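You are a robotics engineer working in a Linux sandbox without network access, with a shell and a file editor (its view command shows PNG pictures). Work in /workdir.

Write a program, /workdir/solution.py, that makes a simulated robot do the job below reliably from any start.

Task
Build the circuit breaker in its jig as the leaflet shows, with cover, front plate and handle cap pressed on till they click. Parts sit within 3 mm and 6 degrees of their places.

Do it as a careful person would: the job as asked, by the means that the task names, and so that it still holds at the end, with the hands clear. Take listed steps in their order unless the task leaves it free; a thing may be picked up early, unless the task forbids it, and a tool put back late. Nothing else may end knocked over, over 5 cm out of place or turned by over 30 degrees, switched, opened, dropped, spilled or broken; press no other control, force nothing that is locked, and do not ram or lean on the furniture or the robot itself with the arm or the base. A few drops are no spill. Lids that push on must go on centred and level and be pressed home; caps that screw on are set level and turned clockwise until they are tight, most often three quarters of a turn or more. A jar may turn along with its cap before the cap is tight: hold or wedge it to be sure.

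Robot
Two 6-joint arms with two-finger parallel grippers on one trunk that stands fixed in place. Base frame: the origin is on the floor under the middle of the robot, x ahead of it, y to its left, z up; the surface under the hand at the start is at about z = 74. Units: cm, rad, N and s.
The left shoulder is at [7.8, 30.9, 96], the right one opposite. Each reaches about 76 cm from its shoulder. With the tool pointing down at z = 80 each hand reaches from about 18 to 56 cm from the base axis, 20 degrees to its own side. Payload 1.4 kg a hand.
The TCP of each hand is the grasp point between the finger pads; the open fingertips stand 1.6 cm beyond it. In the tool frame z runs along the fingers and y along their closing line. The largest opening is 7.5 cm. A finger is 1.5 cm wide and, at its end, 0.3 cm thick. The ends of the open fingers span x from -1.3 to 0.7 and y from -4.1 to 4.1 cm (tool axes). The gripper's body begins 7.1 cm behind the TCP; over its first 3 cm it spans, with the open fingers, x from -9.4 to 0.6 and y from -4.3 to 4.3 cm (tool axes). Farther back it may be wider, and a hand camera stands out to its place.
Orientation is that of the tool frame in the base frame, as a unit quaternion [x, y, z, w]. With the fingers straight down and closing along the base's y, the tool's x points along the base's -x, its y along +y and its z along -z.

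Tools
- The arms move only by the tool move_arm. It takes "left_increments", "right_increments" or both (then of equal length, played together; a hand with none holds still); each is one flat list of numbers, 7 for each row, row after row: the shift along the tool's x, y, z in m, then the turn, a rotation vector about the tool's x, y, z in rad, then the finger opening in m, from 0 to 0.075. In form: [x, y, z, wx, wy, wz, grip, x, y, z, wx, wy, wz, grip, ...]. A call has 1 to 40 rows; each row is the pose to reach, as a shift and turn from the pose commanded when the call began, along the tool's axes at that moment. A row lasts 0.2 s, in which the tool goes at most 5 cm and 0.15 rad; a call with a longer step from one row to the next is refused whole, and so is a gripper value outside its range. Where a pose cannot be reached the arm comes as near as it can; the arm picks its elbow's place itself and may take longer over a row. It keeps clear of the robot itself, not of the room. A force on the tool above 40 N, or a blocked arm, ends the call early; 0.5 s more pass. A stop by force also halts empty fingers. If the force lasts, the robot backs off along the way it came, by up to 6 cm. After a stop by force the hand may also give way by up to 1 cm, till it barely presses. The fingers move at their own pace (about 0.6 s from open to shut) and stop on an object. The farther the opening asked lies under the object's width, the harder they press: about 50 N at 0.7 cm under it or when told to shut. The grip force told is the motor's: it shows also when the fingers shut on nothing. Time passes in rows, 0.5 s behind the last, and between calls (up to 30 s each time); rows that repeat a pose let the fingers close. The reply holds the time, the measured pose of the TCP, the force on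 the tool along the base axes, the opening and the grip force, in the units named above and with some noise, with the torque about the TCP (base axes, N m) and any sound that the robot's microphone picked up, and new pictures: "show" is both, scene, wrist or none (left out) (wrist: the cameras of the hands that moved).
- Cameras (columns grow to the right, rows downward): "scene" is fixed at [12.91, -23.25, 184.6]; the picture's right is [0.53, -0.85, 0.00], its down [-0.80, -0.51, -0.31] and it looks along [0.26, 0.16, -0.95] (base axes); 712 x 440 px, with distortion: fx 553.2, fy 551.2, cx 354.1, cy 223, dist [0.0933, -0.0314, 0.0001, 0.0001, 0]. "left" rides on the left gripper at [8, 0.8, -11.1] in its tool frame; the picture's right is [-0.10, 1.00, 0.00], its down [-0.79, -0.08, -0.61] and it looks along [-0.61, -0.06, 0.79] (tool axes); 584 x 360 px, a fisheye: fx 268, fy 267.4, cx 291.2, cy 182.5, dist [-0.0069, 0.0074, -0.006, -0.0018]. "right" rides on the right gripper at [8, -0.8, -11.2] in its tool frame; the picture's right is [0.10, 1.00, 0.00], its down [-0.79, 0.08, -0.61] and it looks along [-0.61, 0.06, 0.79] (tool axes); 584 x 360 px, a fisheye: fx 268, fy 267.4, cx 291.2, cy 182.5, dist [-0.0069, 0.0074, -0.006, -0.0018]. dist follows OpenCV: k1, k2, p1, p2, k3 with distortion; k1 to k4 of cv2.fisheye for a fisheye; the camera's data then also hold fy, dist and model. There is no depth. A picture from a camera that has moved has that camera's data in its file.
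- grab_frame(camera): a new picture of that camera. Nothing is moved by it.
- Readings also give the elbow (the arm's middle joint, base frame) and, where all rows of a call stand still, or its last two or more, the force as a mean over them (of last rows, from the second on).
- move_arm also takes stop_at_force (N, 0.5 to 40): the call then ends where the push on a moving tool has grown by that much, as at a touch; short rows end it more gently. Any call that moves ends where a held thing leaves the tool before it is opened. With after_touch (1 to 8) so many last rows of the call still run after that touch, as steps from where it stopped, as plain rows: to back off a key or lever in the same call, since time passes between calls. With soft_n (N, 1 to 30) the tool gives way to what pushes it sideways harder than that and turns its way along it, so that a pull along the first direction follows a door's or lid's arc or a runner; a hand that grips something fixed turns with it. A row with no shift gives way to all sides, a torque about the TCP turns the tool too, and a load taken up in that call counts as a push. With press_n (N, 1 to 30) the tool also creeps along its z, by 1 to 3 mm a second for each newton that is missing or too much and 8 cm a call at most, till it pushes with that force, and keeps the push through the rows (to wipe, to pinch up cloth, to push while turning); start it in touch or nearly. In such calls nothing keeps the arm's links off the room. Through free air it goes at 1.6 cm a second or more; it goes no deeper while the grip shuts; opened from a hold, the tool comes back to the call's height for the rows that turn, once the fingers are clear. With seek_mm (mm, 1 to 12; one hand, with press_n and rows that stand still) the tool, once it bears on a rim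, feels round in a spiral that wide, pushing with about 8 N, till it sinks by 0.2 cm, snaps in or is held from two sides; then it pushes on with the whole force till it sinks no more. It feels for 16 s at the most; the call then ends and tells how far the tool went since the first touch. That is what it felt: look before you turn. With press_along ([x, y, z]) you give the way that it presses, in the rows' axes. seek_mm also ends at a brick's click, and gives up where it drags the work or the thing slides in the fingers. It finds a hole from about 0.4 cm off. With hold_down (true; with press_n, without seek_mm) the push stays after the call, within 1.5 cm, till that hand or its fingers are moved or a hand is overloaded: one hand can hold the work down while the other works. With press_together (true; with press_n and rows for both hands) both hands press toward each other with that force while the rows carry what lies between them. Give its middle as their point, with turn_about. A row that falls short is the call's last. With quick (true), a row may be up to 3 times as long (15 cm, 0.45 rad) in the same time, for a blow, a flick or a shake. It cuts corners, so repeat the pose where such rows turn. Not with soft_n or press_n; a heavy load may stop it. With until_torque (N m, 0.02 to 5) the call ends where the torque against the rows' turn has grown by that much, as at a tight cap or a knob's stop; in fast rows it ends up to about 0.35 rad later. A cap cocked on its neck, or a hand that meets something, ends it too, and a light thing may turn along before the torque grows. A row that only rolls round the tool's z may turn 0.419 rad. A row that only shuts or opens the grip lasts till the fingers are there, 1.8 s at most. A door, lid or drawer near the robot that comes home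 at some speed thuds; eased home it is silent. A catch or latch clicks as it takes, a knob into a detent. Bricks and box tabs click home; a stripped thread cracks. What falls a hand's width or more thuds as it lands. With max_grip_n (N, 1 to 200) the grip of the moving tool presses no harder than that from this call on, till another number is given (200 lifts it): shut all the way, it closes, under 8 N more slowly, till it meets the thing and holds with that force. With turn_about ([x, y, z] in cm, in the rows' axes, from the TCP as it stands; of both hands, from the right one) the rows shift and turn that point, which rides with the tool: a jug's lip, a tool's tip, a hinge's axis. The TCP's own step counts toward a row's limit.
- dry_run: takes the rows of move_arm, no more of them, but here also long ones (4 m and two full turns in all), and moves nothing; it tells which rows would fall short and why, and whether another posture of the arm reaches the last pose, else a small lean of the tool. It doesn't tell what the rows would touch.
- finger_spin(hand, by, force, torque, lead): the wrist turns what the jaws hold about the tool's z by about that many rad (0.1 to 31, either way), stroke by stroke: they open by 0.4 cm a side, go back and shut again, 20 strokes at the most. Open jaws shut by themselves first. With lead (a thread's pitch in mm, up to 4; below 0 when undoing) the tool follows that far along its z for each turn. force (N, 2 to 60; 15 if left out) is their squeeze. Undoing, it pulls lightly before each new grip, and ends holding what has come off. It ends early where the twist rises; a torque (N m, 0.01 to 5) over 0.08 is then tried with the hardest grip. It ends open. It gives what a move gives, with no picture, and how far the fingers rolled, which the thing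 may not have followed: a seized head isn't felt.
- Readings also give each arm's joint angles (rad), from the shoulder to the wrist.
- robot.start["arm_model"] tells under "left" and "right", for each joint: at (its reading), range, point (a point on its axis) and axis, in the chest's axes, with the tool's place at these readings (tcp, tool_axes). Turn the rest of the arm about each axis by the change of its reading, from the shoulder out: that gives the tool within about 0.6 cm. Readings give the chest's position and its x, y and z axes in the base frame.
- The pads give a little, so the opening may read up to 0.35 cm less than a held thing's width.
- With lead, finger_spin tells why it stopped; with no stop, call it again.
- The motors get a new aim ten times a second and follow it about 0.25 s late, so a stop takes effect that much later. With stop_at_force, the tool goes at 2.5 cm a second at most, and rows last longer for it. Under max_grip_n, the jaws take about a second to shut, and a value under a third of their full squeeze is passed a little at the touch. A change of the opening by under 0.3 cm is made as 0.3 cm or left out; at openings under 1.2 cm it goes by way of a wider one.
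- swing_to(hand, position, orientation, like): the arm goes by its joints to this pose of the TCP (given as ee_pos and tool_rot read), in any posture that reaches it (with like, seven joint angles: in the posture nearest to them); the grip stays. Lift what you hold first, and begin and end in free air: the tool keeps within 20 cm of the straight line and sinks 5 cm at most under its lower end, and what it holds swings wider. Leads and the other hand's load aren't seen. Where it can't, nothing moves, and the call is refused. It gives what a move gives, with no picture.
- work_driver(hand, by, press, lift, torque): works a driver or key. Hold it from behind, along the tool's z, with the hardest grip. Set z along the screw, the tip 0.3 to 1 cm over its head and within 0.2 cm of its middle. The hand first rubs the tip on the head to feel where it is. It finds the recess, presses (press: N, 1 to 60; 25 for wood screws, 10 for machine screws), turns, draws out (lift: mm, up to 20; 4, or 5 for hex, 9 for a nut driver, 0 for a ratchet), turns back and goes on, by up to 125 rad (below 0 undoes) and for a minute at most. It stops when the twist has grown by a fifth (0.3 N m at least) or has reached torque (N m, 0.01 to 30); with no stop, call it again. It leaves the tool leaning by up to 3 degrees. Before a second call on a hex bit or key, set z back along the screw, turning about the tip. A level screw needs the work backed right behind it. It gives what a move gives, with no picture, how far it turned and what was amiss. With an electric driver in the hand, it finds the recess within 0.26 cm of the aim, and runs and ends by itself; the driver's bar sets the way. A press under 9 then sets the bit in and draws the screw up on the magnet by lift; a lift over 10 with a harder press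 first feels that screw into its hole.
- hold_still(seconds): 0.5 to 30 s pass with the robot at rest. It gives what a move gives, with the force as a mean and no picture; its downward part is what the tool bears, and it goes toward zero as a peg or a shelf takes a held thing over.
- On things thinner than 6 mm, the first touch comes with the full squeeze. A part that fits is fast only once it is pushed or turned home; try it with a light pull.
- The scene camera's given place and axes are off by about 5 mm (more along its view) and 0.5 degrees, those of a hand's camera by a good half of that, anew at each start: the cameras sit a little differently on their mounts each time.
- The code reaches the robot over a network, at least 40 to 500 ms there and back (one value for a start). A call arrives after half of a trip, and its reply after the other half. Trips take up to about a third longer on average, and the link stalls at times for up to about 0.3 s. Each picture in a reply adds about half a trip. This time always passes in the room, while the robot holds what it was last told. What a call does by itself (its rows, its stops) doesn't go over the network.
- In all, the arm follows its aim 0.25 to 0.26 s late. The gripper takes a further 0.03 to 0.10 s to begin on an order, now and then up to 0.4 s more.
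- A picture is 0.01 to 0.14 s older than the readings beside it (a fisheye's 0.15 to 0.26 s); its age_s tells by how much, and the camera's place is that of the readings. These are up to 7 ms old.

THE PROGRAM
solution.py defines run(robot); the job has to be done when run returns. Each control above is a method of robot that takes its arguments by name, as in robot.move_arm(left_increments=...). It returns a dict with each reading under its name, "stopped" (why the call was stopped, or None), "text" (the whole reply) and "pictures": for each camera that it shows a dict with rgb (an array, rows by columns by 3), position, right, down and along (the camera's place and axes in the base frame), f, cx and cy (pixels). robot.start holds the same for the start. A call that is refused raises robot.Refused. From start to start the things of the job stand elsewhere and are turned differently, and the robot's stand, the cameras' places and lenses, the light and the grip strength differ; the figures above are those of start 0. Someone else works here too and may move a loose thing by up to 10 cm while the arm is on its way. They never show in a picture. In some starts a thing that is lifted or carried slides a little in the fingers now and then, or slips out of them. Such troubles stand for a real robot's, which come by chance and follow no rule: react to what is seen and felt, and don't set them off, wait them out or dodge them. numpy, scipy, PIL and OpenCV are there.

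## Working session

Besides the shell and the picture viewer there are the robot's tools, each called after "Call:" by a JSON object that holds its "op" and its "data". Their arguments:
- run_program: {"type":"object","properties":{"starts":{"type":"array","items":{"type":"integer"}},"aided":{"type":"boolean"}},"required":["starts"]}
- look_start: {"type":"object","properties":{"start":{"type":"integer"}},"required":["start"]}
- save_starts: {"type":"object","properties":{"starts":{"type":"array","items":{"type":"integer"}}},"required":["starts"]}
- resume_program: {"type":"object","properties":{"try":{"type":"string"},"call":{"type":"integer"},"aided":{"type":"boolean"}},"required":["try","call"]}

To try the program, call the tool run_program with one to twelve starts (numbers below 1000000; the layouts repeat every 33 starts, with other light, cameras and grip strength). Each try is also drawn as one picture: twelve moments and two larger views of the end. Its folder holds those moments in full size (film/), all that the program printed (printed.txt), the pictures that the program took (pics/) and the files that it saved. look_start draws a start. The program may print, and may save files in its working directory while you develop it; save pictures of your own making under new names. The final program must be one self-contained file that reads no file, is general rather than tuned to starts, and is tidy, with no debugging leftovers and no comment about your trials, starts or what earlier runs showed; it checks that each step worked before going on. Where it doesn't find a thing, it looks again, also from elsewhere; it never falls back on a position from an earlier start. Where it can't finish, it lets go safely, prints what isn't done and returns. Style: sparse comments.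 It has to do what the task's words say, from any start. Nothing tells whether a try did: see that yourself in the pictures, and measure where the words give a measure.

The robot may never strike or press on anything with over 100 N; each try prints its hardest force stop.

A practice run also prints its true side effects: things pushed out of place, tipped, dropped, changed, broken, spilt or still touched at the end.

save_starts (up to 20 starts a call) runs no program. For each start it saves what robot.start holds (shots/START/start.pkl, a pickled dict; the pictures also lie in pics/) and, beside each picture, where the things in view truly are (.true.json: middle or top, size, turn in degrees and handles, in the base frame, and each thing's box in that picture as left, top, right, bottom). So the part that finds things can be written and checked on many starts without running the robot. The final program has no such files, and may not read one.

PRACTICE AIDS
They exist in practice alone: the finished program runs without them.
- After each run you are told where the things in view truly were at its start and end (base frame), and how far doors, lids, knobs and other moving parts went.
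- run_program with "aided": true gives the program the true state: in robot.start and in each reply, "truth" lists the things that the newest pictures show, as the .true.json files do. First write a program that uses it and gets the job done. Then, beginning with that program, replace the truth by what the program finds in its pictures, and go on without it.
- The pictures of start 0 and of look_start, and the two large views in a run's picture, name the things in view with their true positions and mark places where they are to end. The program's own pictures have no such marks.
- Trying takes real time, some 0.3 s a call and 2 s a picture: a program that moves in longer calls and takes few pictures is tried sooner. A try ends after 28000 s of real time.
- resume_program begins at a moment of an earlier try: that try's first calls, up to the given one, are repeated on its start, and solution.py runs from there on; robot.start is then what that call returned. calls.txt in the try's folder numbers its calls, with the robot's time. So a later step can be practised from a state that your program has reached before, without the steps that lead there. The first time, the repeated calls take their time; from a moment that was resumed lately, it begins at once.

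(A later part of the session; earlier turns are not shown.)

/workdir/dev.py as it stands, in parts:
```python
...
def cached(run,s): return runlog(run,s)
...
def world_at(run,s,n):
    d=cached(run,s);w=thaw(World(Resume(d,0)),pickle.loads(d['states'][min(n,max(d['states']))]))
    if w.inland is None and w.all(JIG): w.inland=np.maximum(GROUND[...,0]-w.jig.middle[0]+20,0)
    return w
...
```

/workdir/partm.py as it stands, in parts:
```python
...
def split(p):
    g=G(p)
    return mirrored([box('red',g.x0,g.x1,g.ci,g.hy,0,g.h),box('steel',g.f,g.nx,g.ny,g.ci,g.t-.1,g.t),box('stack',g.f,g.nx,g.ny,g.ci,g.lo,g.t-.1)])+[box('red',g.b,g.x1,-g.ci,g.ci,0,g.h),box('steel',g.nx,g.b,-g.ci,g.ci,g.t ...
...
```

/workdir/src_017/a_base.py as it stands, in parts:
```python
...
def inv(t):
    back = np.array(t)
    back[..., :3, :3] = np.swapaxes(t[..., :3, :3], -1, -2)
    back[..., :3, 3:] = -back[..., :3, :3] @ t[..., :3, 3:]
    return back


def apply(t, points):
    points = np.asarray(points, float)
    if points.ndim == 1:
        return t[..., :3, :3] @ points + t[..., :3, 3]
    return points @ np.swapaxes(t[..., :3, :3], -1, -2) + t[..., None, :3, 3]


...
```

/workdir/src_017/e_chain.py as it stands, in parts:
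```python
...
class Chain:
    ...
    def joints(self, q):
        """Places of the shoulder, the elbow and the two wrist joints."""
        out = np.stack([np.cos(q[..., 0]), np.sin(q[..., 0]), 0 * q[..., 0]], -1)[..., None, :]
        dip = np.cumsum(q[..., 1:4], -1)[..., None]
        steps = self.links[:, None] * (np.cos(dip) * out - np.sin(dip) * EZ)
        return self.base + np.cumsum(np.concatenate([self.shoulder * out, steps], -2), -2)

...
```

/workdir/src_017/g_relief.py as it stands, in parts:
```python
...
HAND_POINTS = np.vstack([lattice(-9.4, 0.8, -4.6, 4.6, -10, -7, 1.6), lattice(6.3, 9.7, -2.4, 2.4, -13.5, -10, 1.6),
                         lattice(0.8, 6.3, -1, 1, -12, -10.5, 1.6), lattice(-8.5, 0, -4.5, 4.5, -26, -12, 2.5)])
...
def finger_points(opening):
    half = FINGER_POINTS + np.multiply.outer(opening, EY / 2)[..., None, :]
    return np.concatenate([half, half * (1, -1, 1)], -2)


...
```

View /workdir/v/s2.png

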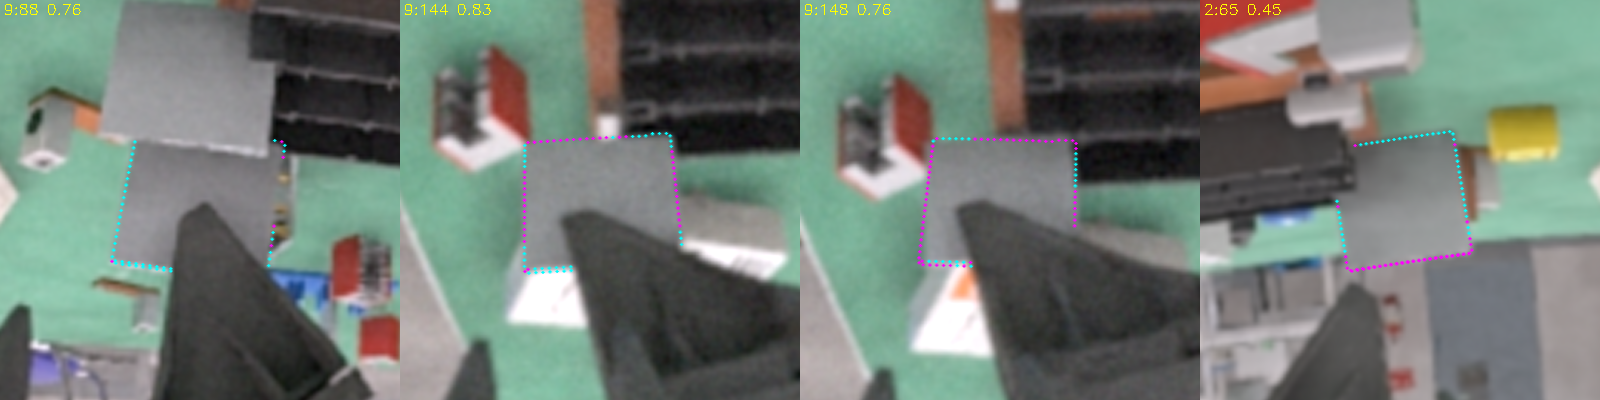

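```bash
cd /workdir && ./py <<'E'
for s in (5,2,9,13):
  d=cached(18,s)
  for n,(name,kw,r) in enumerate(d['log'],1):
    m=[l for l in r['text'].split('\n') if 'out of reach' in l]
    if m: print(s,n,m[0][:200])
E
sed -n 60,112p runs/018_start5/say.txt | cut -c1-170
```

```text
5 88 left hand out of reach, approached as far as the arm can: row 1 (row 1: the arm would meet the other arm; short by 1.7 cm and 0.035 rad)
5 91 left hand out of reach, approached as far as the arm can: row 3 (row 3: the arm would meet the other arm; short by 0.8 cm and 0.017 rad)
5 92 left hand out of reach, approached as far as the arm can: row 3 (row 3: the arm would meet the other arm; short by 1.1 cm and 0.017 rad)
5 93 left hand out of reach, approached as far as the arm can: row 3 (row 3: the arm would meet the other arm; short by 1.1 cm and 0.017 rad)
5 96 left hand out of reach, approached as far as the arm can: row 3 (row 3: the arm would meet the other arm; short by 1.0 cm and 0.017 rad)
5 97 left hand out of reach, approached as far as the arm can: row 3 (row 3: the arm would meet the other arm; short by 1.0 cm and 0.017 rad)
5 98 left hand out of reach, approached as far as the arm can: row 3 (row 3: the arm would meet the other arm; short by 1.1 cm and 0.017 rad)
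5 134 left hand out of reach, approached as far as the arm can: row 3 (row 3: the arm would meet the other arm; short by 0.7 cm and 0.017 rad)
5 137 left hand out of reach, approached as far as the arm can: row 2 (row 2: the arm would meet the other arm; short by 0.3 cm and 0.0 rad)
5 138 left hand out of reach, approached as far as the arm can: row 3 (row 3: the arm would meet the other arm; short by 0.9 cm and 0.017 rad)
5 139 left hand out of reach, approached as far as the arm can: row 3 (row 3: the arm would meet the other arm; short by 0.9 cm and 0.017 rad)
5 141 right hand out of reach, approached as far as the arm can: row 1 (row 1: the arm would meet the other arm; short by 0.6 cm and 0.035 rad)
5 142 right hand out of reach, approached as far as the arm can: row 1 (row 1: the arm would meet the other arm; short by 0.7 cm and 0.035 rad)
5 143 right hand out of reach, approached as far as the arm can: row 1 (row 1: the arm would meet the other arm; short by 0.8 cm and 0.035 rad)
5 144 left hand out of reach, approached as far as the arm can: row 1 (row 1: the arm would meet the other arm; short by 1.8 cm and 0.017 rad)
5 145 left hand out of reach, approached as far as the arm can: row 1 (row 1: the arm would meet the other arm; short by 2.0 cm and 0.017 rad)
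5 146 left hand out of reach, approached as far as the arm can: row 1 (row 1: the arm would meet the other arm; short by 1.9 cm and 0.017 rad)
5 159 left hand out of reach, approached as far as the arm can: row 3 (row 3: the arm would meet the other arm; short by 1.1 cm and 0.0 rad)
5 162 left hand out of reach, approached as far as the arm can: row 3 (row 3: the arm would meet the other arm; short by 1.0 cm and 0.0 rad)
5 163 left hand out of reach, approached as far as the arm can: row 3 (row 3: the arm would meet the other arm; short by 1.0 cm and 0.0 rad)
5 164 left hand out of reach, approached as far as the arm can: row 3 (row 3: the arm would meet the other arm; short by 1.2 cm and 0.017 rad)
5 166 right hand out of reach, approached as far as the arm can: row 1 (row 1: the arm would meet the other arm; short by 1.0 cm and 0.052 rad)
5 167 right hand out of reach, approached as far as the arm can: row 1 (row 1: the arm would meet the other arm; short by 0.8 cm and 0.035 rad)
5 168 right hand out of reach, approached as far as the arm can: row 1 (row 1: the arm would meet the other arm; short by 0.7 cm and 0.035 rad)
13 122 right hand out of reach, approached as far as the arm can: row 23 (row 23: the arm would meet the other arm; short by 0.8 cm and 0.035 rad)
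13 124 left hand out of reach, approached as far as the arm can: row 5 (row 5: the arm would meet the other arm; short by 0.4 cm and 0.0 rad)
13 127 left hand out of reach, approached as far as the arm can: row 5 (row 5: the arm would meet the other arm; short by 0.3 cm and 0.0 rad)
13 128 left hand out of reach, approached as far as the arm can: row 1 (row 1: the arm would meet the other arm; short by 0.4 cm and 0.017 rad)
13 129 left hand out of reach, approached as far as the arm can: row 1 (row 1: the arm would meet the other arm; short by 0.4 cm and 0.017 rad)
13 132 left hand out of reach, approached as far as the arm can: row 8 (row 8: the arm would meet the other arm; short by 0.9 cm and 0.0 rad)
13 133 left hand out of reach, approached as far as the arm can: row 1 (row 1: the arm would meet the other arm; short by 0.5 cm and 0.017 rad)
13 134 left hand out of reach, approached as far as the arm can: row 1 (row 1: the arm would meet the other arm; short by 0.4 cm and 0.017 rad)
13 137 left hand out of reach, approached as far as the arm can: row 9 (row 9: the arm would meet the other arm; short by 0.5 cm and 0.0 rad)
13 138 left hand out of reach, approached as far as the arm can: row 8 (row 8: the arm would meet the other arm; short by 0.7 cm and 0.0 rad)
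13 139 left hand out of reach, approached as far as the arm can: row 5 (row 5: the arm would meet the other arm; short by 0.4 cm and 0.0 rad)
13 142 left hand out of reach, approached as far as the arm can: row 4 (row 4: the arm would meet the other arm; short by 0.6 cm and 0.0 rad)
13 143 left hand out of reach, approached as far as the arm can: row 1 (row 1: the arm would meet the other arm; short by 0.4 cm and 0.017 rad)
13 144 left hand out of reach, approached as far as the arm can: row 1 (row 1: the arm would meet the other arm; short by 0.4 cm and 0.017 rad)
13 147 left hand out of reach, approached as far as the arm can: row 1 (row 1: the arm would meet the other arm; short by 0.5 cm and 0.017 rad)
13 148 left hand out of reach, approached as far as the arm can: row 1 (row 1: the arm would meet the other arm; short by 0.4 cm and 0.017 rad)
13 149 left hand out of reach, approached as far as the arm can: row 1 (row 1: the arm would meet the other arm; short by 0.5 cm and 0.017 rad)
13 152 left hand out of reach, approached as far as the arm can: row 1 (row 1: the arm would meet the other arm; short by 0.5 cm and 0.017 rad)
13 153 left hand out of reach, approached as far as the arm can: row 1 (row 1: the arm would meet the other arm; short by 0.4 cm and 0.017 rad)
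13 154 left hand out of reach, approached as far as the arm can: row 1 (row 1: the arm would meet the other arm; short by 0.5 cm and 0.017 rad)
13 157 left hand out of reach, approached as far as the arm can: row 1 (row 1: the arm would meet the other arm; short by 0.4 cm and 0.017 rad)
13 158 left hand out of reach, approached as far as the arm can: row 1 (row 1: the arm would meet the other arm; short by 0.4 cm and 0.017 rad)
13 159 left hand out of reach, approached as far as the arm can: row 1 (row 1: the arm would meet the other arm; short by 0.4 cm and 0.017 rad)
13 162 left hand out of reach, approached as far as the arm can: row 1 (row 1: the arm would meet the other arm; short by 0.4 cm and 0.017 rad)
13 163 left hand out of reach, approached as far as the arm can: row 1 (row 1: the arm would meet the other arm; short by 0.5 cm and 0.017 rad)
13 168 right hand out of reach, approached as far as the arm can: row 22 (row 22: the arm would meet the other arm; short by 0.6 cm and 0.035 rad)
13 170 left hand out of reach, approached as far as the arm can: row 5 (row 5: the arm would meet the other arm; short by 0.3 cm and 0.0 rad)
13 173 left hand out of reach, approached as far as the arm can: row 8 (row 8: the arm would meet the other arm; short by 0.5 cm and 0.0 rad)
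13 174 left hand out of reach, approached as far as the arm can: row 5 (row 5: the arm would meet the other arm; short by 0.5 cm and 0.0 rad)
13 175 left hand out of reach, approached as far as the arm can: row 8 (row 8: the arm would meet the other arm; short by 0.5 cm and 0.0 rad)
13 178 left hand out of reach, approached as far as the arm can: row 1 (row 1: the arm would meet the other arm; short by 0.3 cm and 0.017 rad)
13 179 left hand out of reach, approached as far as the arm can: row 1 (row 1: the arm would meet the other arm; short by 0.4 cm and 0.017 rad)
13 180 left hand out of reach, approached as far as the arm can: row 1 (row 1: the arm would meet the other arm; short by 0.5 cm and 0.017 rad)
13 183 left hand out of reach, approached as far as the arm can: row 1 (row 1: the arm would meet the other arm; short by 0.4 cm and 0.017 rad)
13 184 left hand out of reach, approached as far as the arm can: row 1 (row 1: the arm would meet the other arm; short by 0.4 cm and 0.017 rad)
13 185 left hand out of reach, approached as far as the arm can: row 1 (row 1: the arm would meet the other arm; short by 0.4 cm and 0.017 rad)
13 188 left hand out of reach, approached as far as the arm can: row 1 (row 1: the arm would meet the other arm; short by 0.5 cm and 0.017 rad)
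13 189 left hand out of reach, approached as far as the arm can: row 1 (row 1: the arm would meet the other arm; short by 0.5 cm and 0.017 rad)
13 190 left hand out of reach, approached as far as the arm can: row 1 (row 1: the arm would meet the other arm; short by 0.5 cm and 0.017 rad)
13 193 left hand out of reach, approached as far as the arm can: row 1 (row 1: the arm would meet the other arm; short by 0.5 cm and 0.017 rad)
13 194 left hand out of reach, approached as far as the arm can: row 1 (row 1: the arm would meet the other arm; short by 0.5 cm and 0.017 rad)
13 195 left hand out of reach, approached as far as the arm can: row 1 (row 1: the arm would meet the other arm; short by 0.4 cm and 0.017 rad)
13 198 left hand out of reach, approached as far as the arm can: row 9 (row 9: the arm would meet the other arm; short by 0.6 cm and 0.0 rad)
13 209 left hand out of reach, approached as far as the arm can: row 2 (row 2: the arm would meet the other arm; short by 0.5 cm and 0.0 rad)
13 214 right hand out of reach, approached as far as the arm can: row 22 (row 22: the arm would meet the other arm; short by 0.3 cm and 0.017 rad)
13 216 left hand out of reach, approached as far as the arm can: row 2 (row 2: the arm would meet the other arm; short by 0.5 cm and 0.0 rad)
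13 229 left hand out of reach, approached as far as the arm can: row 2 (row 2: the arm would meet the other arm; short by 0.7 cm and 0.0 rad)
13 260 right hand out of reach, approached as far as the arm can: row 22 (row 22: the arm would meet the other arm; short by 0.5 cm and 0.017 rad)
13 272 left hand out of reach, approached as far as the arm can: row 8 (row 8: the arm would meet the other arm; short by 0.9 cm and 0.017 rad)
13 275 left hand out of reach, approached as far as the arm can: row 8 (row 8: the arm would meet the other arm; short by 0.3 cm and 0.0 rad)
13 276 left hand out of reach, approached as far as the arm can: row 8 (row 8: the arm would meet the other arm; short by 1.0 cm and 0.017 rad)
13 277 left hand out of reach, approached as far as the arm can: row 1 (row 1: the arm would meet the other arm; short by 0.5 cm and 0.0 rad)
13 280 left hand out of reach, approached as far as the arm can: row 1 (row 1: the arm would meet the other arm; short by 0.5 cm and 0.0 rad)
13 281 left hand out of reach, approached as far as the arm can: row 1 (row 1: the arm would meet the other arm; short by 0.5 cm and 0.0 rad)
13 282 left hand out of reach, approached as far as the arm can: row 1 (row 1: the arm would meet the other arm; short by 0.5 cm and 0.0 rad)
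13 285 left hand out of reach, approached as far as the arm can: row 1 (row 1: the arm would meet the other arm; short by 0.5 cm and 0.0 rad)
13 286 left hand out of reach, approached as far as the arm can: row 1 (row 1: the arm would meet the other arm; short by 0.5 cm and 0.0 rad)
13 287 left hand out of reach, approached as far as the arm can: row 1 (row 1: the arm would meet the other arm; short by 0.5 cm and 0.0 rad)
13 290 left hand out of reach, approached as far as the arm can: row 1 (row 1: the arm would meet the other arm; short by 0.5 cm and 0.0 rad)
13 291 left hand out of reach, approached as far as the arm can: row 1 (row 1: the arm would meet the other arm; short by 0.5 cm and 0.0 rad)
13 292 left hand out of reach, approached as far as the arm can: row 8 (row 8: the arm would meet the other arm; short by 0.7 cm and 0.0 rad)
13 295 left hand out of reach, approached as far as the arm can: row 4 (row 4: the arm would meet the other arm; short by 1.0 cm and 0.017 rad)
13 296 left hand out of reach, approached as far as the arm can: row 3 (row 3: the arm would meet the other arm; short by 0.4 cm and 0.0 rad)
13 297 left hand out of reach, approached as far as the arm can: row 3 (row 3: the arm would meet the other arm; short by 0.5 cm and 0.0 rad)
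13 300 left hand out of reach, approached as far as the arm can: row 3 (row 3: the arm would meet the other arm; short by 0.4 cm and 0.0 rad)
13 301 left hand out of reach, approached as far as the arm can: row 3 (row 3: the arm would meet the other arm; short by 0.4 cm and 0.0 rad)
13 306 right hand out of reach, approached as far as the arm can: row 22 (row 22: the arm would meet the other arm; short by 1.0 cm and 0.052 rad)
13 352 right hand out of reach, approached as far as the arm can: row 22 (row 22: the arm would meet the other arm; short by 0.6 cm and 0.017 rad)
13 354 left hand out of reach, approached as far as the arm can: row 5 (row 5: the arm would meet the other arm; short by 0.4 cm and 0.0 rad)
13 357 left hand out of reach, approached as far as the arm can: row 1 (row 1: the arm would meet the other arm; short by 0.4 cm and 0.017 rad)
13 358 left hand out of reach, approached as far as the arm can: row 1 (row 1: the arm would meet the other arm; short by 0.4 cm and 0.017 rad)
13 359 left hand out of reach, approached as far as the arm can: row 1 (row 1: the arm would meet the other arm; short by 0.5 cm and 0.017 rad)
13 362 left hand out of reach, approached as far as the arm can: row 1 (row 1: the arm would meet the other arm; short by 0.5 cm and 0.017 rad)
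13 363 left hand out of reach, approached as far as the arm can: row 1 (row 1: the arm would meet the other arm; short by 0.5 cm and 0.017 rad)
13 364 left hand out of reach, approached as far as the arm can: row 1 (row 1: the arm would meet the other arm; short by 0.5 cm and 0.017 rad)
13 367 left hand out of reach, approached as far as the arm can: row 8 (row 8: the arm would meet the other arm; short by 0.6 cm and 0.0 rad)
13 368 left hand out of reach, approached as far as the arm can: row 9 (row 9: the arm would meet the other arm; short by 0.6 cm and 0.0 rad)
13 369 left hand out of reach, approached as far as the arm can: row 1 (row 1: the arm would meet the other arm; short by 0.4 cm and 0.0 rad)
13 372 left hand out of reach, approached as far as the arm can: row 1 (row 1: the arm would meet the other arm; short by 0.5 cm and 0.017 rad)
13 373 left hand out of reach, approached as far as the arm can: row 1 (row 1: the arm would meet the other arm; short by 0.5 cm and 0.017 rad)
13 374 left hand out of reach, approached as far as the arm can: row 1 (row 1: the arm would meet the other arm; short by 0.5 cm and 0.017 rad)
13 377 left hand out of reach, approached as far as the arm can: row 8 (row 8: the arm would meet the other arm; short by 0.5 cm and 0.0 rad)
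13 378 left hand out of reach, approached as far as the arm can: row 8 (row 8: the arm would meet the other arm; short by 0.3 cm and 0.0 rad)
13 379 left hand out of reach, approached as far as the arm can: row 4 (row 4: the arm would meet the other arm; short by 0.5 cm and 0.0 rad)
13 382 left hand out of reach, approached as far as the arm can: row 4 (row 4: the arm would meet the other arm; short by 0.3 cm and 0.0 rad)
13 383 left hand out of reach, approached as far as the arm can: row 1 (row 1: the arm would meet the other arm; short by 0.5 cm and 0.0 rad)
13 384 left hand out of reach, approached as far as the arm can: row 1 (row 1: the arm would meet the other arm; short by 0.5 cm and 0.017 rad)
13 387 left hand out of reach, approached as far as the arm can: row 1 (row 1: the arm would meet the other arm; short by 0.4 cm and 0.017 rad)
13 388 left hand out of reach, approached as far as the arm can: row 1 (row 1: the arm would meet the other arm; short by 0.4 cm and 0.017 rad)
13 389 left hand out of reach, approached as far as the arm can: row 1 (row 1: the arm would meet the other arm; short by 0.5 cm and 0.017 rad)
13 392 left hand out of reach, approached as far as the arm can: row 1 (row 1: the arm would meet the other arm; short by 0.4 cm and 0.017 rad)
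13 393 left hand out of reach, approached as far as the arm can: row 1 (row 1: the arm would meet the other arm; short by 0.5 cm and 0.017 rad)
13 398 right hand out of reach, approached as far as the arm can: row 22 (row 22: the arm would meet the other arm; short by 0.9 cm and 0.035 rad)
94    jig 0.84 748 [-0.08  0.04  0.12] [-0.31 -0.07 -0.2 ]
95    jig 0.65 877 [-0.09 -0.31 -0.22] [-0.17  0.21 -0.21]
95    side 0.42 0.42 47 [0. 0. 0.] [ 0. -0.  0.]
96    peck [ 0.14 -0.45  2.56] [-1.19  0.06  0.35] 1.41 [-1.   4.6 -0.6] False
96    aim [-0.04 -0.  ] through 0.00 drop 0.00
97    peck [ 0.21 -0.49  2.53] [-1.55  0.06  0.31] 1.41 [-1.4  5.1 -0.6] False
97    aim [-0.04 -0.  ] through 0.00 drop 0.00
98    peck [ 0.14 -0.48  2.53] [-1.67  0.18  0.22] 1.41 [-0.7  5.   0.5] False
98    aim [-0.04 -0.  ] through 0.00 drop 0.00
99    jig 0.82 750 [-0.08  0.05  0.1 ] [-0.34  0.01 -0.25]
101    jig 0.64 800 [-0.29 -0.16 -0.26] [-0.15  0.18 -0.32]
101    side 0.35 0.35 48 [ 0. -0.  0.] [-0. -0. -0.]
102    peck [ 0.04 -0.71  0.91] [-1.52 -0.54  0.44] 1.41 [0.3 1.4 1.2] False
103    peck [-0.19 -0.81  0.7 ] [-1.91  1.21  0.74] -0.90 [-0.8  1.7  6.6] False
103    aim [-0.04 -0.  ] through 0.00 drop 0.00
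104    peck [ 0.02 -0.68  0.86] [-1.86 -0.54  0.51] 1.41 [-0.6  1.   1.7] False
105    peck [-0.15 -0.79  0.7 ] [-2.27  0.97  0.7 ] -0.90 [-2.   2.4  7.1] False
105    aim [-0.04 -0.  ] through 0.00 drop 0.00
106    peck [ 0.02 -0.68  1.03] [-2.3  -0.53  0.72] 1.41 [0.1 0.6 1.2] False
107    peck [-0.17 -0.79  0.69] [-2.74  1.58  0.68] -0.90 [-2.4  2.3  6.3] False
107    aim [-0.04 -0.  ] through 0.00 drop 0.00
108    jig 0.83 794 [-0.05  0.04  0.02] [-0.33 -0.11 -0.06]
109    jig 0.64 787 [-0.33 -0.18 -0.29] [-0.17  0.28 -0.4 ]
109    side 0.49 0.50 42 [ 0.42 -0.    0.12] [-0.   -7.39 -0.  ]
109 TROUBLE the phase barrier sits badly in the fingers
109 MARK phase barrier 1
109 phase barrier [-10.03   1.7    1.31] phas [44. 13.] Ly20/20=2.9
112    rehearsed [-0.13 -0.32 -0.45]
113    jig 0.84 913 [-0.04  0.11  0.17] [-0.35  0.09 -0.18]
115    jig 0.64 789 [-0.3  -0.3  -0.28] [-0.08  0.29  0.07]
115    side 0.31 0.31 51 [-0. -0.  0.] [-0.  0. -0.]
115 TROUBLE the phase barrier sits badly in the fingers
115 MARK phase barrier 2
115 phase barrier [-10.03   1.7    1.31] phas [44. 13.] Ly20/20=2.9
118    rehearsed [-0.02 -0.22 -0.03]
119    jig 0.82 878 [-0.01  0.07  0.14] [-0.34  0.09 -0.23]
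121    jig 0.66 782 [-0.28 -0.38 -0.32] [-0.11  0.25  0.05]
121    side 0.38 0.41 52 [-0. -0.  0.] [-0.  0. -0.]
121 TROUBLE the phase barrier sits badly in the fingers
121 MARK phase barrier 3
121 phase barrier [-10.03   1.7    1.31] phas [44. 13.] Ly20/20=2.9
124    rehearsed [ 0.01  0.02 -0.09]
125    jig 0.83 876 [-0.04  0.07  0.17] [-0.45  0.02 -0.22]
127    jig 0.67 866 [-0.06 -0.3  -0.26] [-0.14  0.25 -0.09]
127    side 0.50 0.50 47 [-0.2   0.    0.04] [ 0.    4.35 -0.  ]
127 TROUBLE the phase barrier sits badly in the fingers
127 MARK phase barrier 4
127 phase barrier [-10.03   1.7    1.31] phas [44. 13.] Ly20/20=2.9
130    rehearsed [-0.01  0.05 -0.07]
131    jig 0.83 822 [-0.02  0.1   0.15] [-0.46  0.07 -0.2 ]
133    jig 0.66 876 [-0.06 -0.28 -0.26] [-0.11  0.21 -0.09]
133    side 0.48 0.48 48 [-0.02 -0.   -0.02] [-0.    0.74 -0.  ]
134    peck [-0.15 -0.51  3.13] [-0.66  0.4   0.35] 1.41 [-0.3  3.6 -0.5] False
```

```bash
cd /workdir && ./py <<'E'
from scipy.spatial import cKDTree
def cloud(a):
    J=np.vstack([a.chain.base,a.chain.joints(a.q)])
    return apply(a.reading,np.vstack([HAND_POINTS,finger_points(a.opening)[::4]])),J
for s in (5,13,2,9):
  d=cached(18,s);out=[]
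  for n,(name,kw,r) in enumerate(d['log'][:260],1):
    if name!='move_arm' or n not in d['states']: continue
    w=world_at(18,s,n);a,b=w.arms
    (A,JA),(B,JB)=cloud(a),cloud(b)
    dist,j=cKDTree(B).query(A);i=dist.argmin()
    if dist.min()<7 or 'other arm' in r['text']: out.append((n,'X' if 'other arm' in r['text'] else ' ',dist.min().round(1),apply(inv(a.reading),A[i]).round(),apply(inv(b.reading),B[j[i]]).round()))
  print(s,len(out))
  last=None
  for o in out:
    if last is None or o[1]!=last[1] or abs(o[2]-last[2])>1: print(*o);last=o
    if o[0]>150: break
E
cat src/e_chain.py
```

```text
5 44
45   5.2 [-4. -4. -2.] [ 1.  5. -7.]
73   2.7 [-9.  0. -7.] [ -6.   4. -14.]
88 X 3.1 [  0.   5. -21.] [-9.  5. -7.]
100   3.6 [  0.   4. -26.] [-9.  5. -7.]
126   5.0 [  0.   5. -19.] [-9.  5. -7.]
132   3.6 [  0.   5. -21.] [-9.  5. -7.]
134 X 3.4 [  0.   5. -21.] [-9.  5. -7.]
157   3.3 [  0.   4. -21.] [-9.  5. -7.]
13 103
44   4.5 [ 10.  -1. -10.] [-4. -1. -2.]
46   2.5 [ 10.  -2. -10.] [-9. -3. -7.]
50   4.8 [1. 1. 2.] [-1.  0.  2.]
67   6.3 [-2. -1. -0.] [-4.  5. -7.]
88   4.8 [ 10.  -1. -10.] [-4. -1. -2.]
90   2.5 [ 10.  -2. -10.] [-9. -3. -7.]
94   4.7 [1. 1. 2.] [-1.  0.  2.]
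122 X 5.0 [ -2.  -4. -21.] [-9.  5. -7.]
2 13
45   6.2 [ 10.   1. -10.] [-5.  1. -3.]
47   2.7 [ 10.   2. -10.] [-9.  3. -7.]
52   6.2 [ 1. -1.  2.] [-1. -0.  1.]
82   2.8 [ 10.   2. -10.] [-9.  3. -7.]
86   6.0 [1. 1. 2.] [-1.  0.  1.]
9 35
143   4.0 [-9.  5. -7.] [  0.   4. -21.]


# ---------------------------------------------------------------- arm kinematics

class Chain:
    """Closed-form kinematics of one arm; the methods take stacks of poses or of joint angles."""

    def __init__(self, start, side):
        model = start['arm_model'][side]
        joints = [0, 1, 3, 4, 5, 6]
        point = np.array(model['point'])[joints] + start['chest position']
        axis = np.array(model['axis'])[joints]
        tool = pose(np.array(model['tcp']) + start['chest position'],
                    Rotation.from_matrix(np.array(model['tool_axes']).T).as_matrix())
        wrist = point[5] + axis[5] * ((point[4] - point[5]) @ axis[5])
        self.base = np.r_[point[0, :2], point[1, 2]]
        self.shoulder = norm(point[1] - self.base)
        self.links = np.linalg.norm(np.diff(np.vstack([point[1:4], wrist]), axis=0), axis=1)
        self.wrist = apply(inv(tool), wrist)
        q = self.inverse(tool)
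        sense = np.sign((self.axes(q) * axis).sum(1))[:, None]
        self.limits = q[:, None] + np.sort(sense * (np.array(model['range']) - np.array(model['at'])[:, None])[joints])

    def inverse(self, t):
        x, z = t[..., :3, 0], t[..., :3, 2]
        w = t[..., :3, 3] + t[..., :3, :3] @ self.wrist - self.base
        swing = np.arctan2(w[..., 1], w[..., 0])
        out = np.stack([np.cos(swing), np.sin(swing), 0 * swing], -1)
        side = np.cross(EZ, out)
        dip = np.arctan2(-z[..., 2], (z * out).sum(-1))
        hinge = -np.sin(dip)[..., None] * out - np.cos(dip)[..., None] * EZ
        a, b, c = self.links
        r = np.hypot(w[..., 0], w[..., 1]) - self.shoulder - c * np.cos(dip)
        h = w[..., 2] + c * np.sin(dip)
        fold = (r * r + h * h - a * a - b * b) / (2 * a * b)
        elbow = np.arccos(np.clip(fold, -1, 1))
        lift = -np.arctan2(h, r) - np.arctan2(b * np.sin(elbow), a + b * np.cos(elbow))
        return np.stack([swing, lift, elbow, dip - lift - elbow, -np.arcsin(np.clip((z * side).sum(-1), -1, 1)),
                         np.arctan2((np.cross(hinge, x) * z).sum(-1), (hinge * x).sum(-1))], -1)

    def room(self, q):
        """The least angle left to a joint's end or to the stretched arm; below 0 out of reach."""
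        return np.minimum(np.minimum(q - self.limits[:, 0], self.limits[:, 1] - q).min(-1), q[..., 2] - 0.3)

    def within(self, q):
        return np.maximum(np.clip(q, self.limits[:, 0] + 0.01, self.limits[:, 1] - 0.01), (-9, -9, 0.12, -9, -9, -9))

    def joints(self, q):
        """Places of the shoulder, the elbow and the two wrist joints."""
        out = np.stack([np.cos(q[..., 0]), np.sin(q[..., 0]), 0 * q[..., 0]], -1)[..., None, :]
        dip = np.cumsum(q[..., 1:4], -1)[..., None]
        steps = self.links[:, None] * (np.cos(dip) * out - np.sin(dip) * EZ)
        return self.base + np.cumsum(np.concatenate([self.shoulder * out, steps], -2), -2)

    def axes(self, q):
        c, s, dip = np.cos(q[..., 0]), np.sin(q[..., 0]), q[..., 1:4].sum(-1)
        side = np.stack([-s, c, 0 * s], -1)
        link = np.stack([c * np.cos(dip), s * np.cos(dip), -np.sin(dip)], -1)
        z = link * np.cos(q[..., 4:5]) - side * np.sin(q[..., 4:5])
        return np.stack([0 * side + EZ, side, side, side, np.cross(side, link), z], -2)

    def forward(self, q):
        axes = self.axes(q)
        hinge, z = axes[..., 4, :], axes[..., 5, :]
        x = hinge * np.cos(q[..., 5:]) + np.cross(z, hinge) * np.sin(q[..., 5:])
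        t = np.zeros(q.shape[:-1] + (4, 4))
        t[..., :3, :3] = np.stack([x, np.cross(z, x), z], -1)
        t[..., :3, 3], t[..., 3, 3] = self.joints(q)[..., 3, :] - t[..., :3, :3] @ self.wrist, 1
        return t

    def loads(self, q):
        """How much the arm's own weight bears on each joint."""
        places, axes, hand = self.joints(q), self.axes(q), apply(self.forward(q), (-4, 0, -12))

        def lever(joint, point):
            return np.cross(axes[..., joint, :], point - places[..., joint - 1, :])[..., 2] / 40

        elbow, wrist = places[..., 1, :], places[..., 2, :]
        return np.stack([0 * q[..., 0], (lever(1, hand) + 0.8 * lever(1, wrist) + lever(1, elbow)) / 2,
                         lever(2, hand) + 0.5 * lever(2, wrist), lever(3, hand), lever(4, hand), 0 * q[..., 0]], -1)
```

```bash
cd /workdir && cat t19.py ed.py only.py; ls stock | head -50 | tr '\n' ' '
```

```text
from t6 import *
def made(x,y):
    w=World(R0(0));jig=Thing(JIG,pose((x,y,74)));rack=Thing(RACK,pose((x,y+34,74)))
    w.things=[jig,rack,Thing(LEAFLET,pose((x+23,y+10,74)))]+[Thing(BARRIER,s,rack) for s in RACK.seats]+[Thing(k,s,jig) for k in ORDER[:-1] for s in k.seats]
    w.inland=np.maximum(GROUND[...,0]-x+20,0)
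    return w
def side(w,p):
    p=p.onward or p;other=w.other(p.arm);point=apply(w.jig.place@p.goal,EZ*4);x,y,_=point-other.chain.base
    way=-EY*np.sign(other.chain.base[1]);across=90*way[1]-np.degrees(np.arctan2(y,x));mine=shifted(w.jig.place@p.goal@p.grasp,EZ*3.5)
    for far,roll,share in itertools.product((26, 31, 36), (0,), (0.7, 0.4, 1)):
        t=w.viewpoint(other,point,far,roll,35,across*share)
        if t is not None and extent(t[None],3.,way)+extent(mine[None],.2,-way)<-1:
            d=point-apply(t,other.mount[:3,3]);H=lambda t,o:apply(t,np.vstack([HAND_POINTS[::3],finger_points(o)[::9]]))
            gap=np.linalg.norm(H(t,3.)[:,None]-H(mine,2.)[None],axis=2).min()
            return ' <az%.0f el%.0f d%.0f gap%.0f>'%(np.degrees(np.arctan2(d[1],d[0])),np.degrees(np.arcsin(-d[2]/norm(d))),norm(d),gap)
    return ' <NONE>'
def brief(w,p):
    t=lambda g:'%.0f'%np.degrees(np.arctan2(g[0,2],-g[2,2]))+'cf'[int(g[2,0]>0)]+'(%.1f,%.1f)'%tuple(apply(g,(0,0,1.63))[[0,2]])
    return p.arm.side[0]+t(p.grasp)+('>'+t(p.onward.grasp)+'@%.0f,%.0f,%.0f'%(*p.goal[:2,3],heading(p.goal)) if p.onward else '')+'=%.1f'%p.cost
if __name__=='__main__':
  for x,y in ((45,-5),(45,-15),(50,-10),(40,-20),(50,-20),(45,-10),(40,-10),(55,-5),(56.5,-6),(40,-15),(40,-5),(50,-5),(50,-15)):
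    w=made(x,y);o=[];t0=time.time()
    for _ in range(6):
        if not open_steps(w): break
        seat=open_steps(w)[0][1]
        try: p=plan_move(w,[t for t in w.all(BARRIER) if t.host is not w.jig],seat)
        except Trouble as e: o.append(str(e));break
        o.append(brief(w,p)+side(w,p));w.things.remove(p.thing);w.things.append(Thing(BARRIER,seat,w.jig))
    print(x,y,' | '.join(o),'%.0fs'%(time.time()-t0))
def sub(f,a,b,n=1):
    f='/workdir/'+(f if '.' in f else __import__('glob').glob('/workdir/src/%s_*.py'%f)[0][9:])
    s=open(f).read();assert a in s,(f,a);open(f,'w').write(s.replace(a,b) if n==0 else s.replace(a,b,n))
def between(f,a,b,new):
    f='/workdir/'+(f if '.' in f else __import__('glob').glob('/workdir/src/%s_*.py'%f)[0][9:])
    s=open(f).read();i=s.index(a);j=s.index(b,i+1) if b else len(s);open(f,'w').write(s[:i]+new+s[j:])

def open_steps(world):
    return [(BARRIER, seat) for seat in BARRIER.seats if not world.all(JIG) or not world.occupant(BARRIER, seat)]
_stock=take_stock
def take_stock(world):
    _stock(world)
    if 42.5<world.jig.middle[0]<47.5:
        plan=next_move(world,BARRIER,BARRIER.seats[2]);fetch(world,plan,False);arm=plan.arm
        spot=[s for s in free_spots(world,COVER,world.relief())+free_spots(world,BARRIER,world.relief()) if 0<s[1]<40][0]
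        world.travel(arm,shifted(arm.tool,spot+EZ*12-arm.tool[:3,3]));arm.held=None;arm.set_grip(3)
        say('DROPPED at',spot);look_again(world,spot)
        things=world.loose();say([(t.kind.name,t.middle,tilt(t.place)) for t in things if t.kind is BARRIER])
13.pkl 15.pkl 2.pkl 20.pkl 23.pkl 26.pkl 31.pkl 32.pkl 5.pkl 7.pkl 9.pkl 
```

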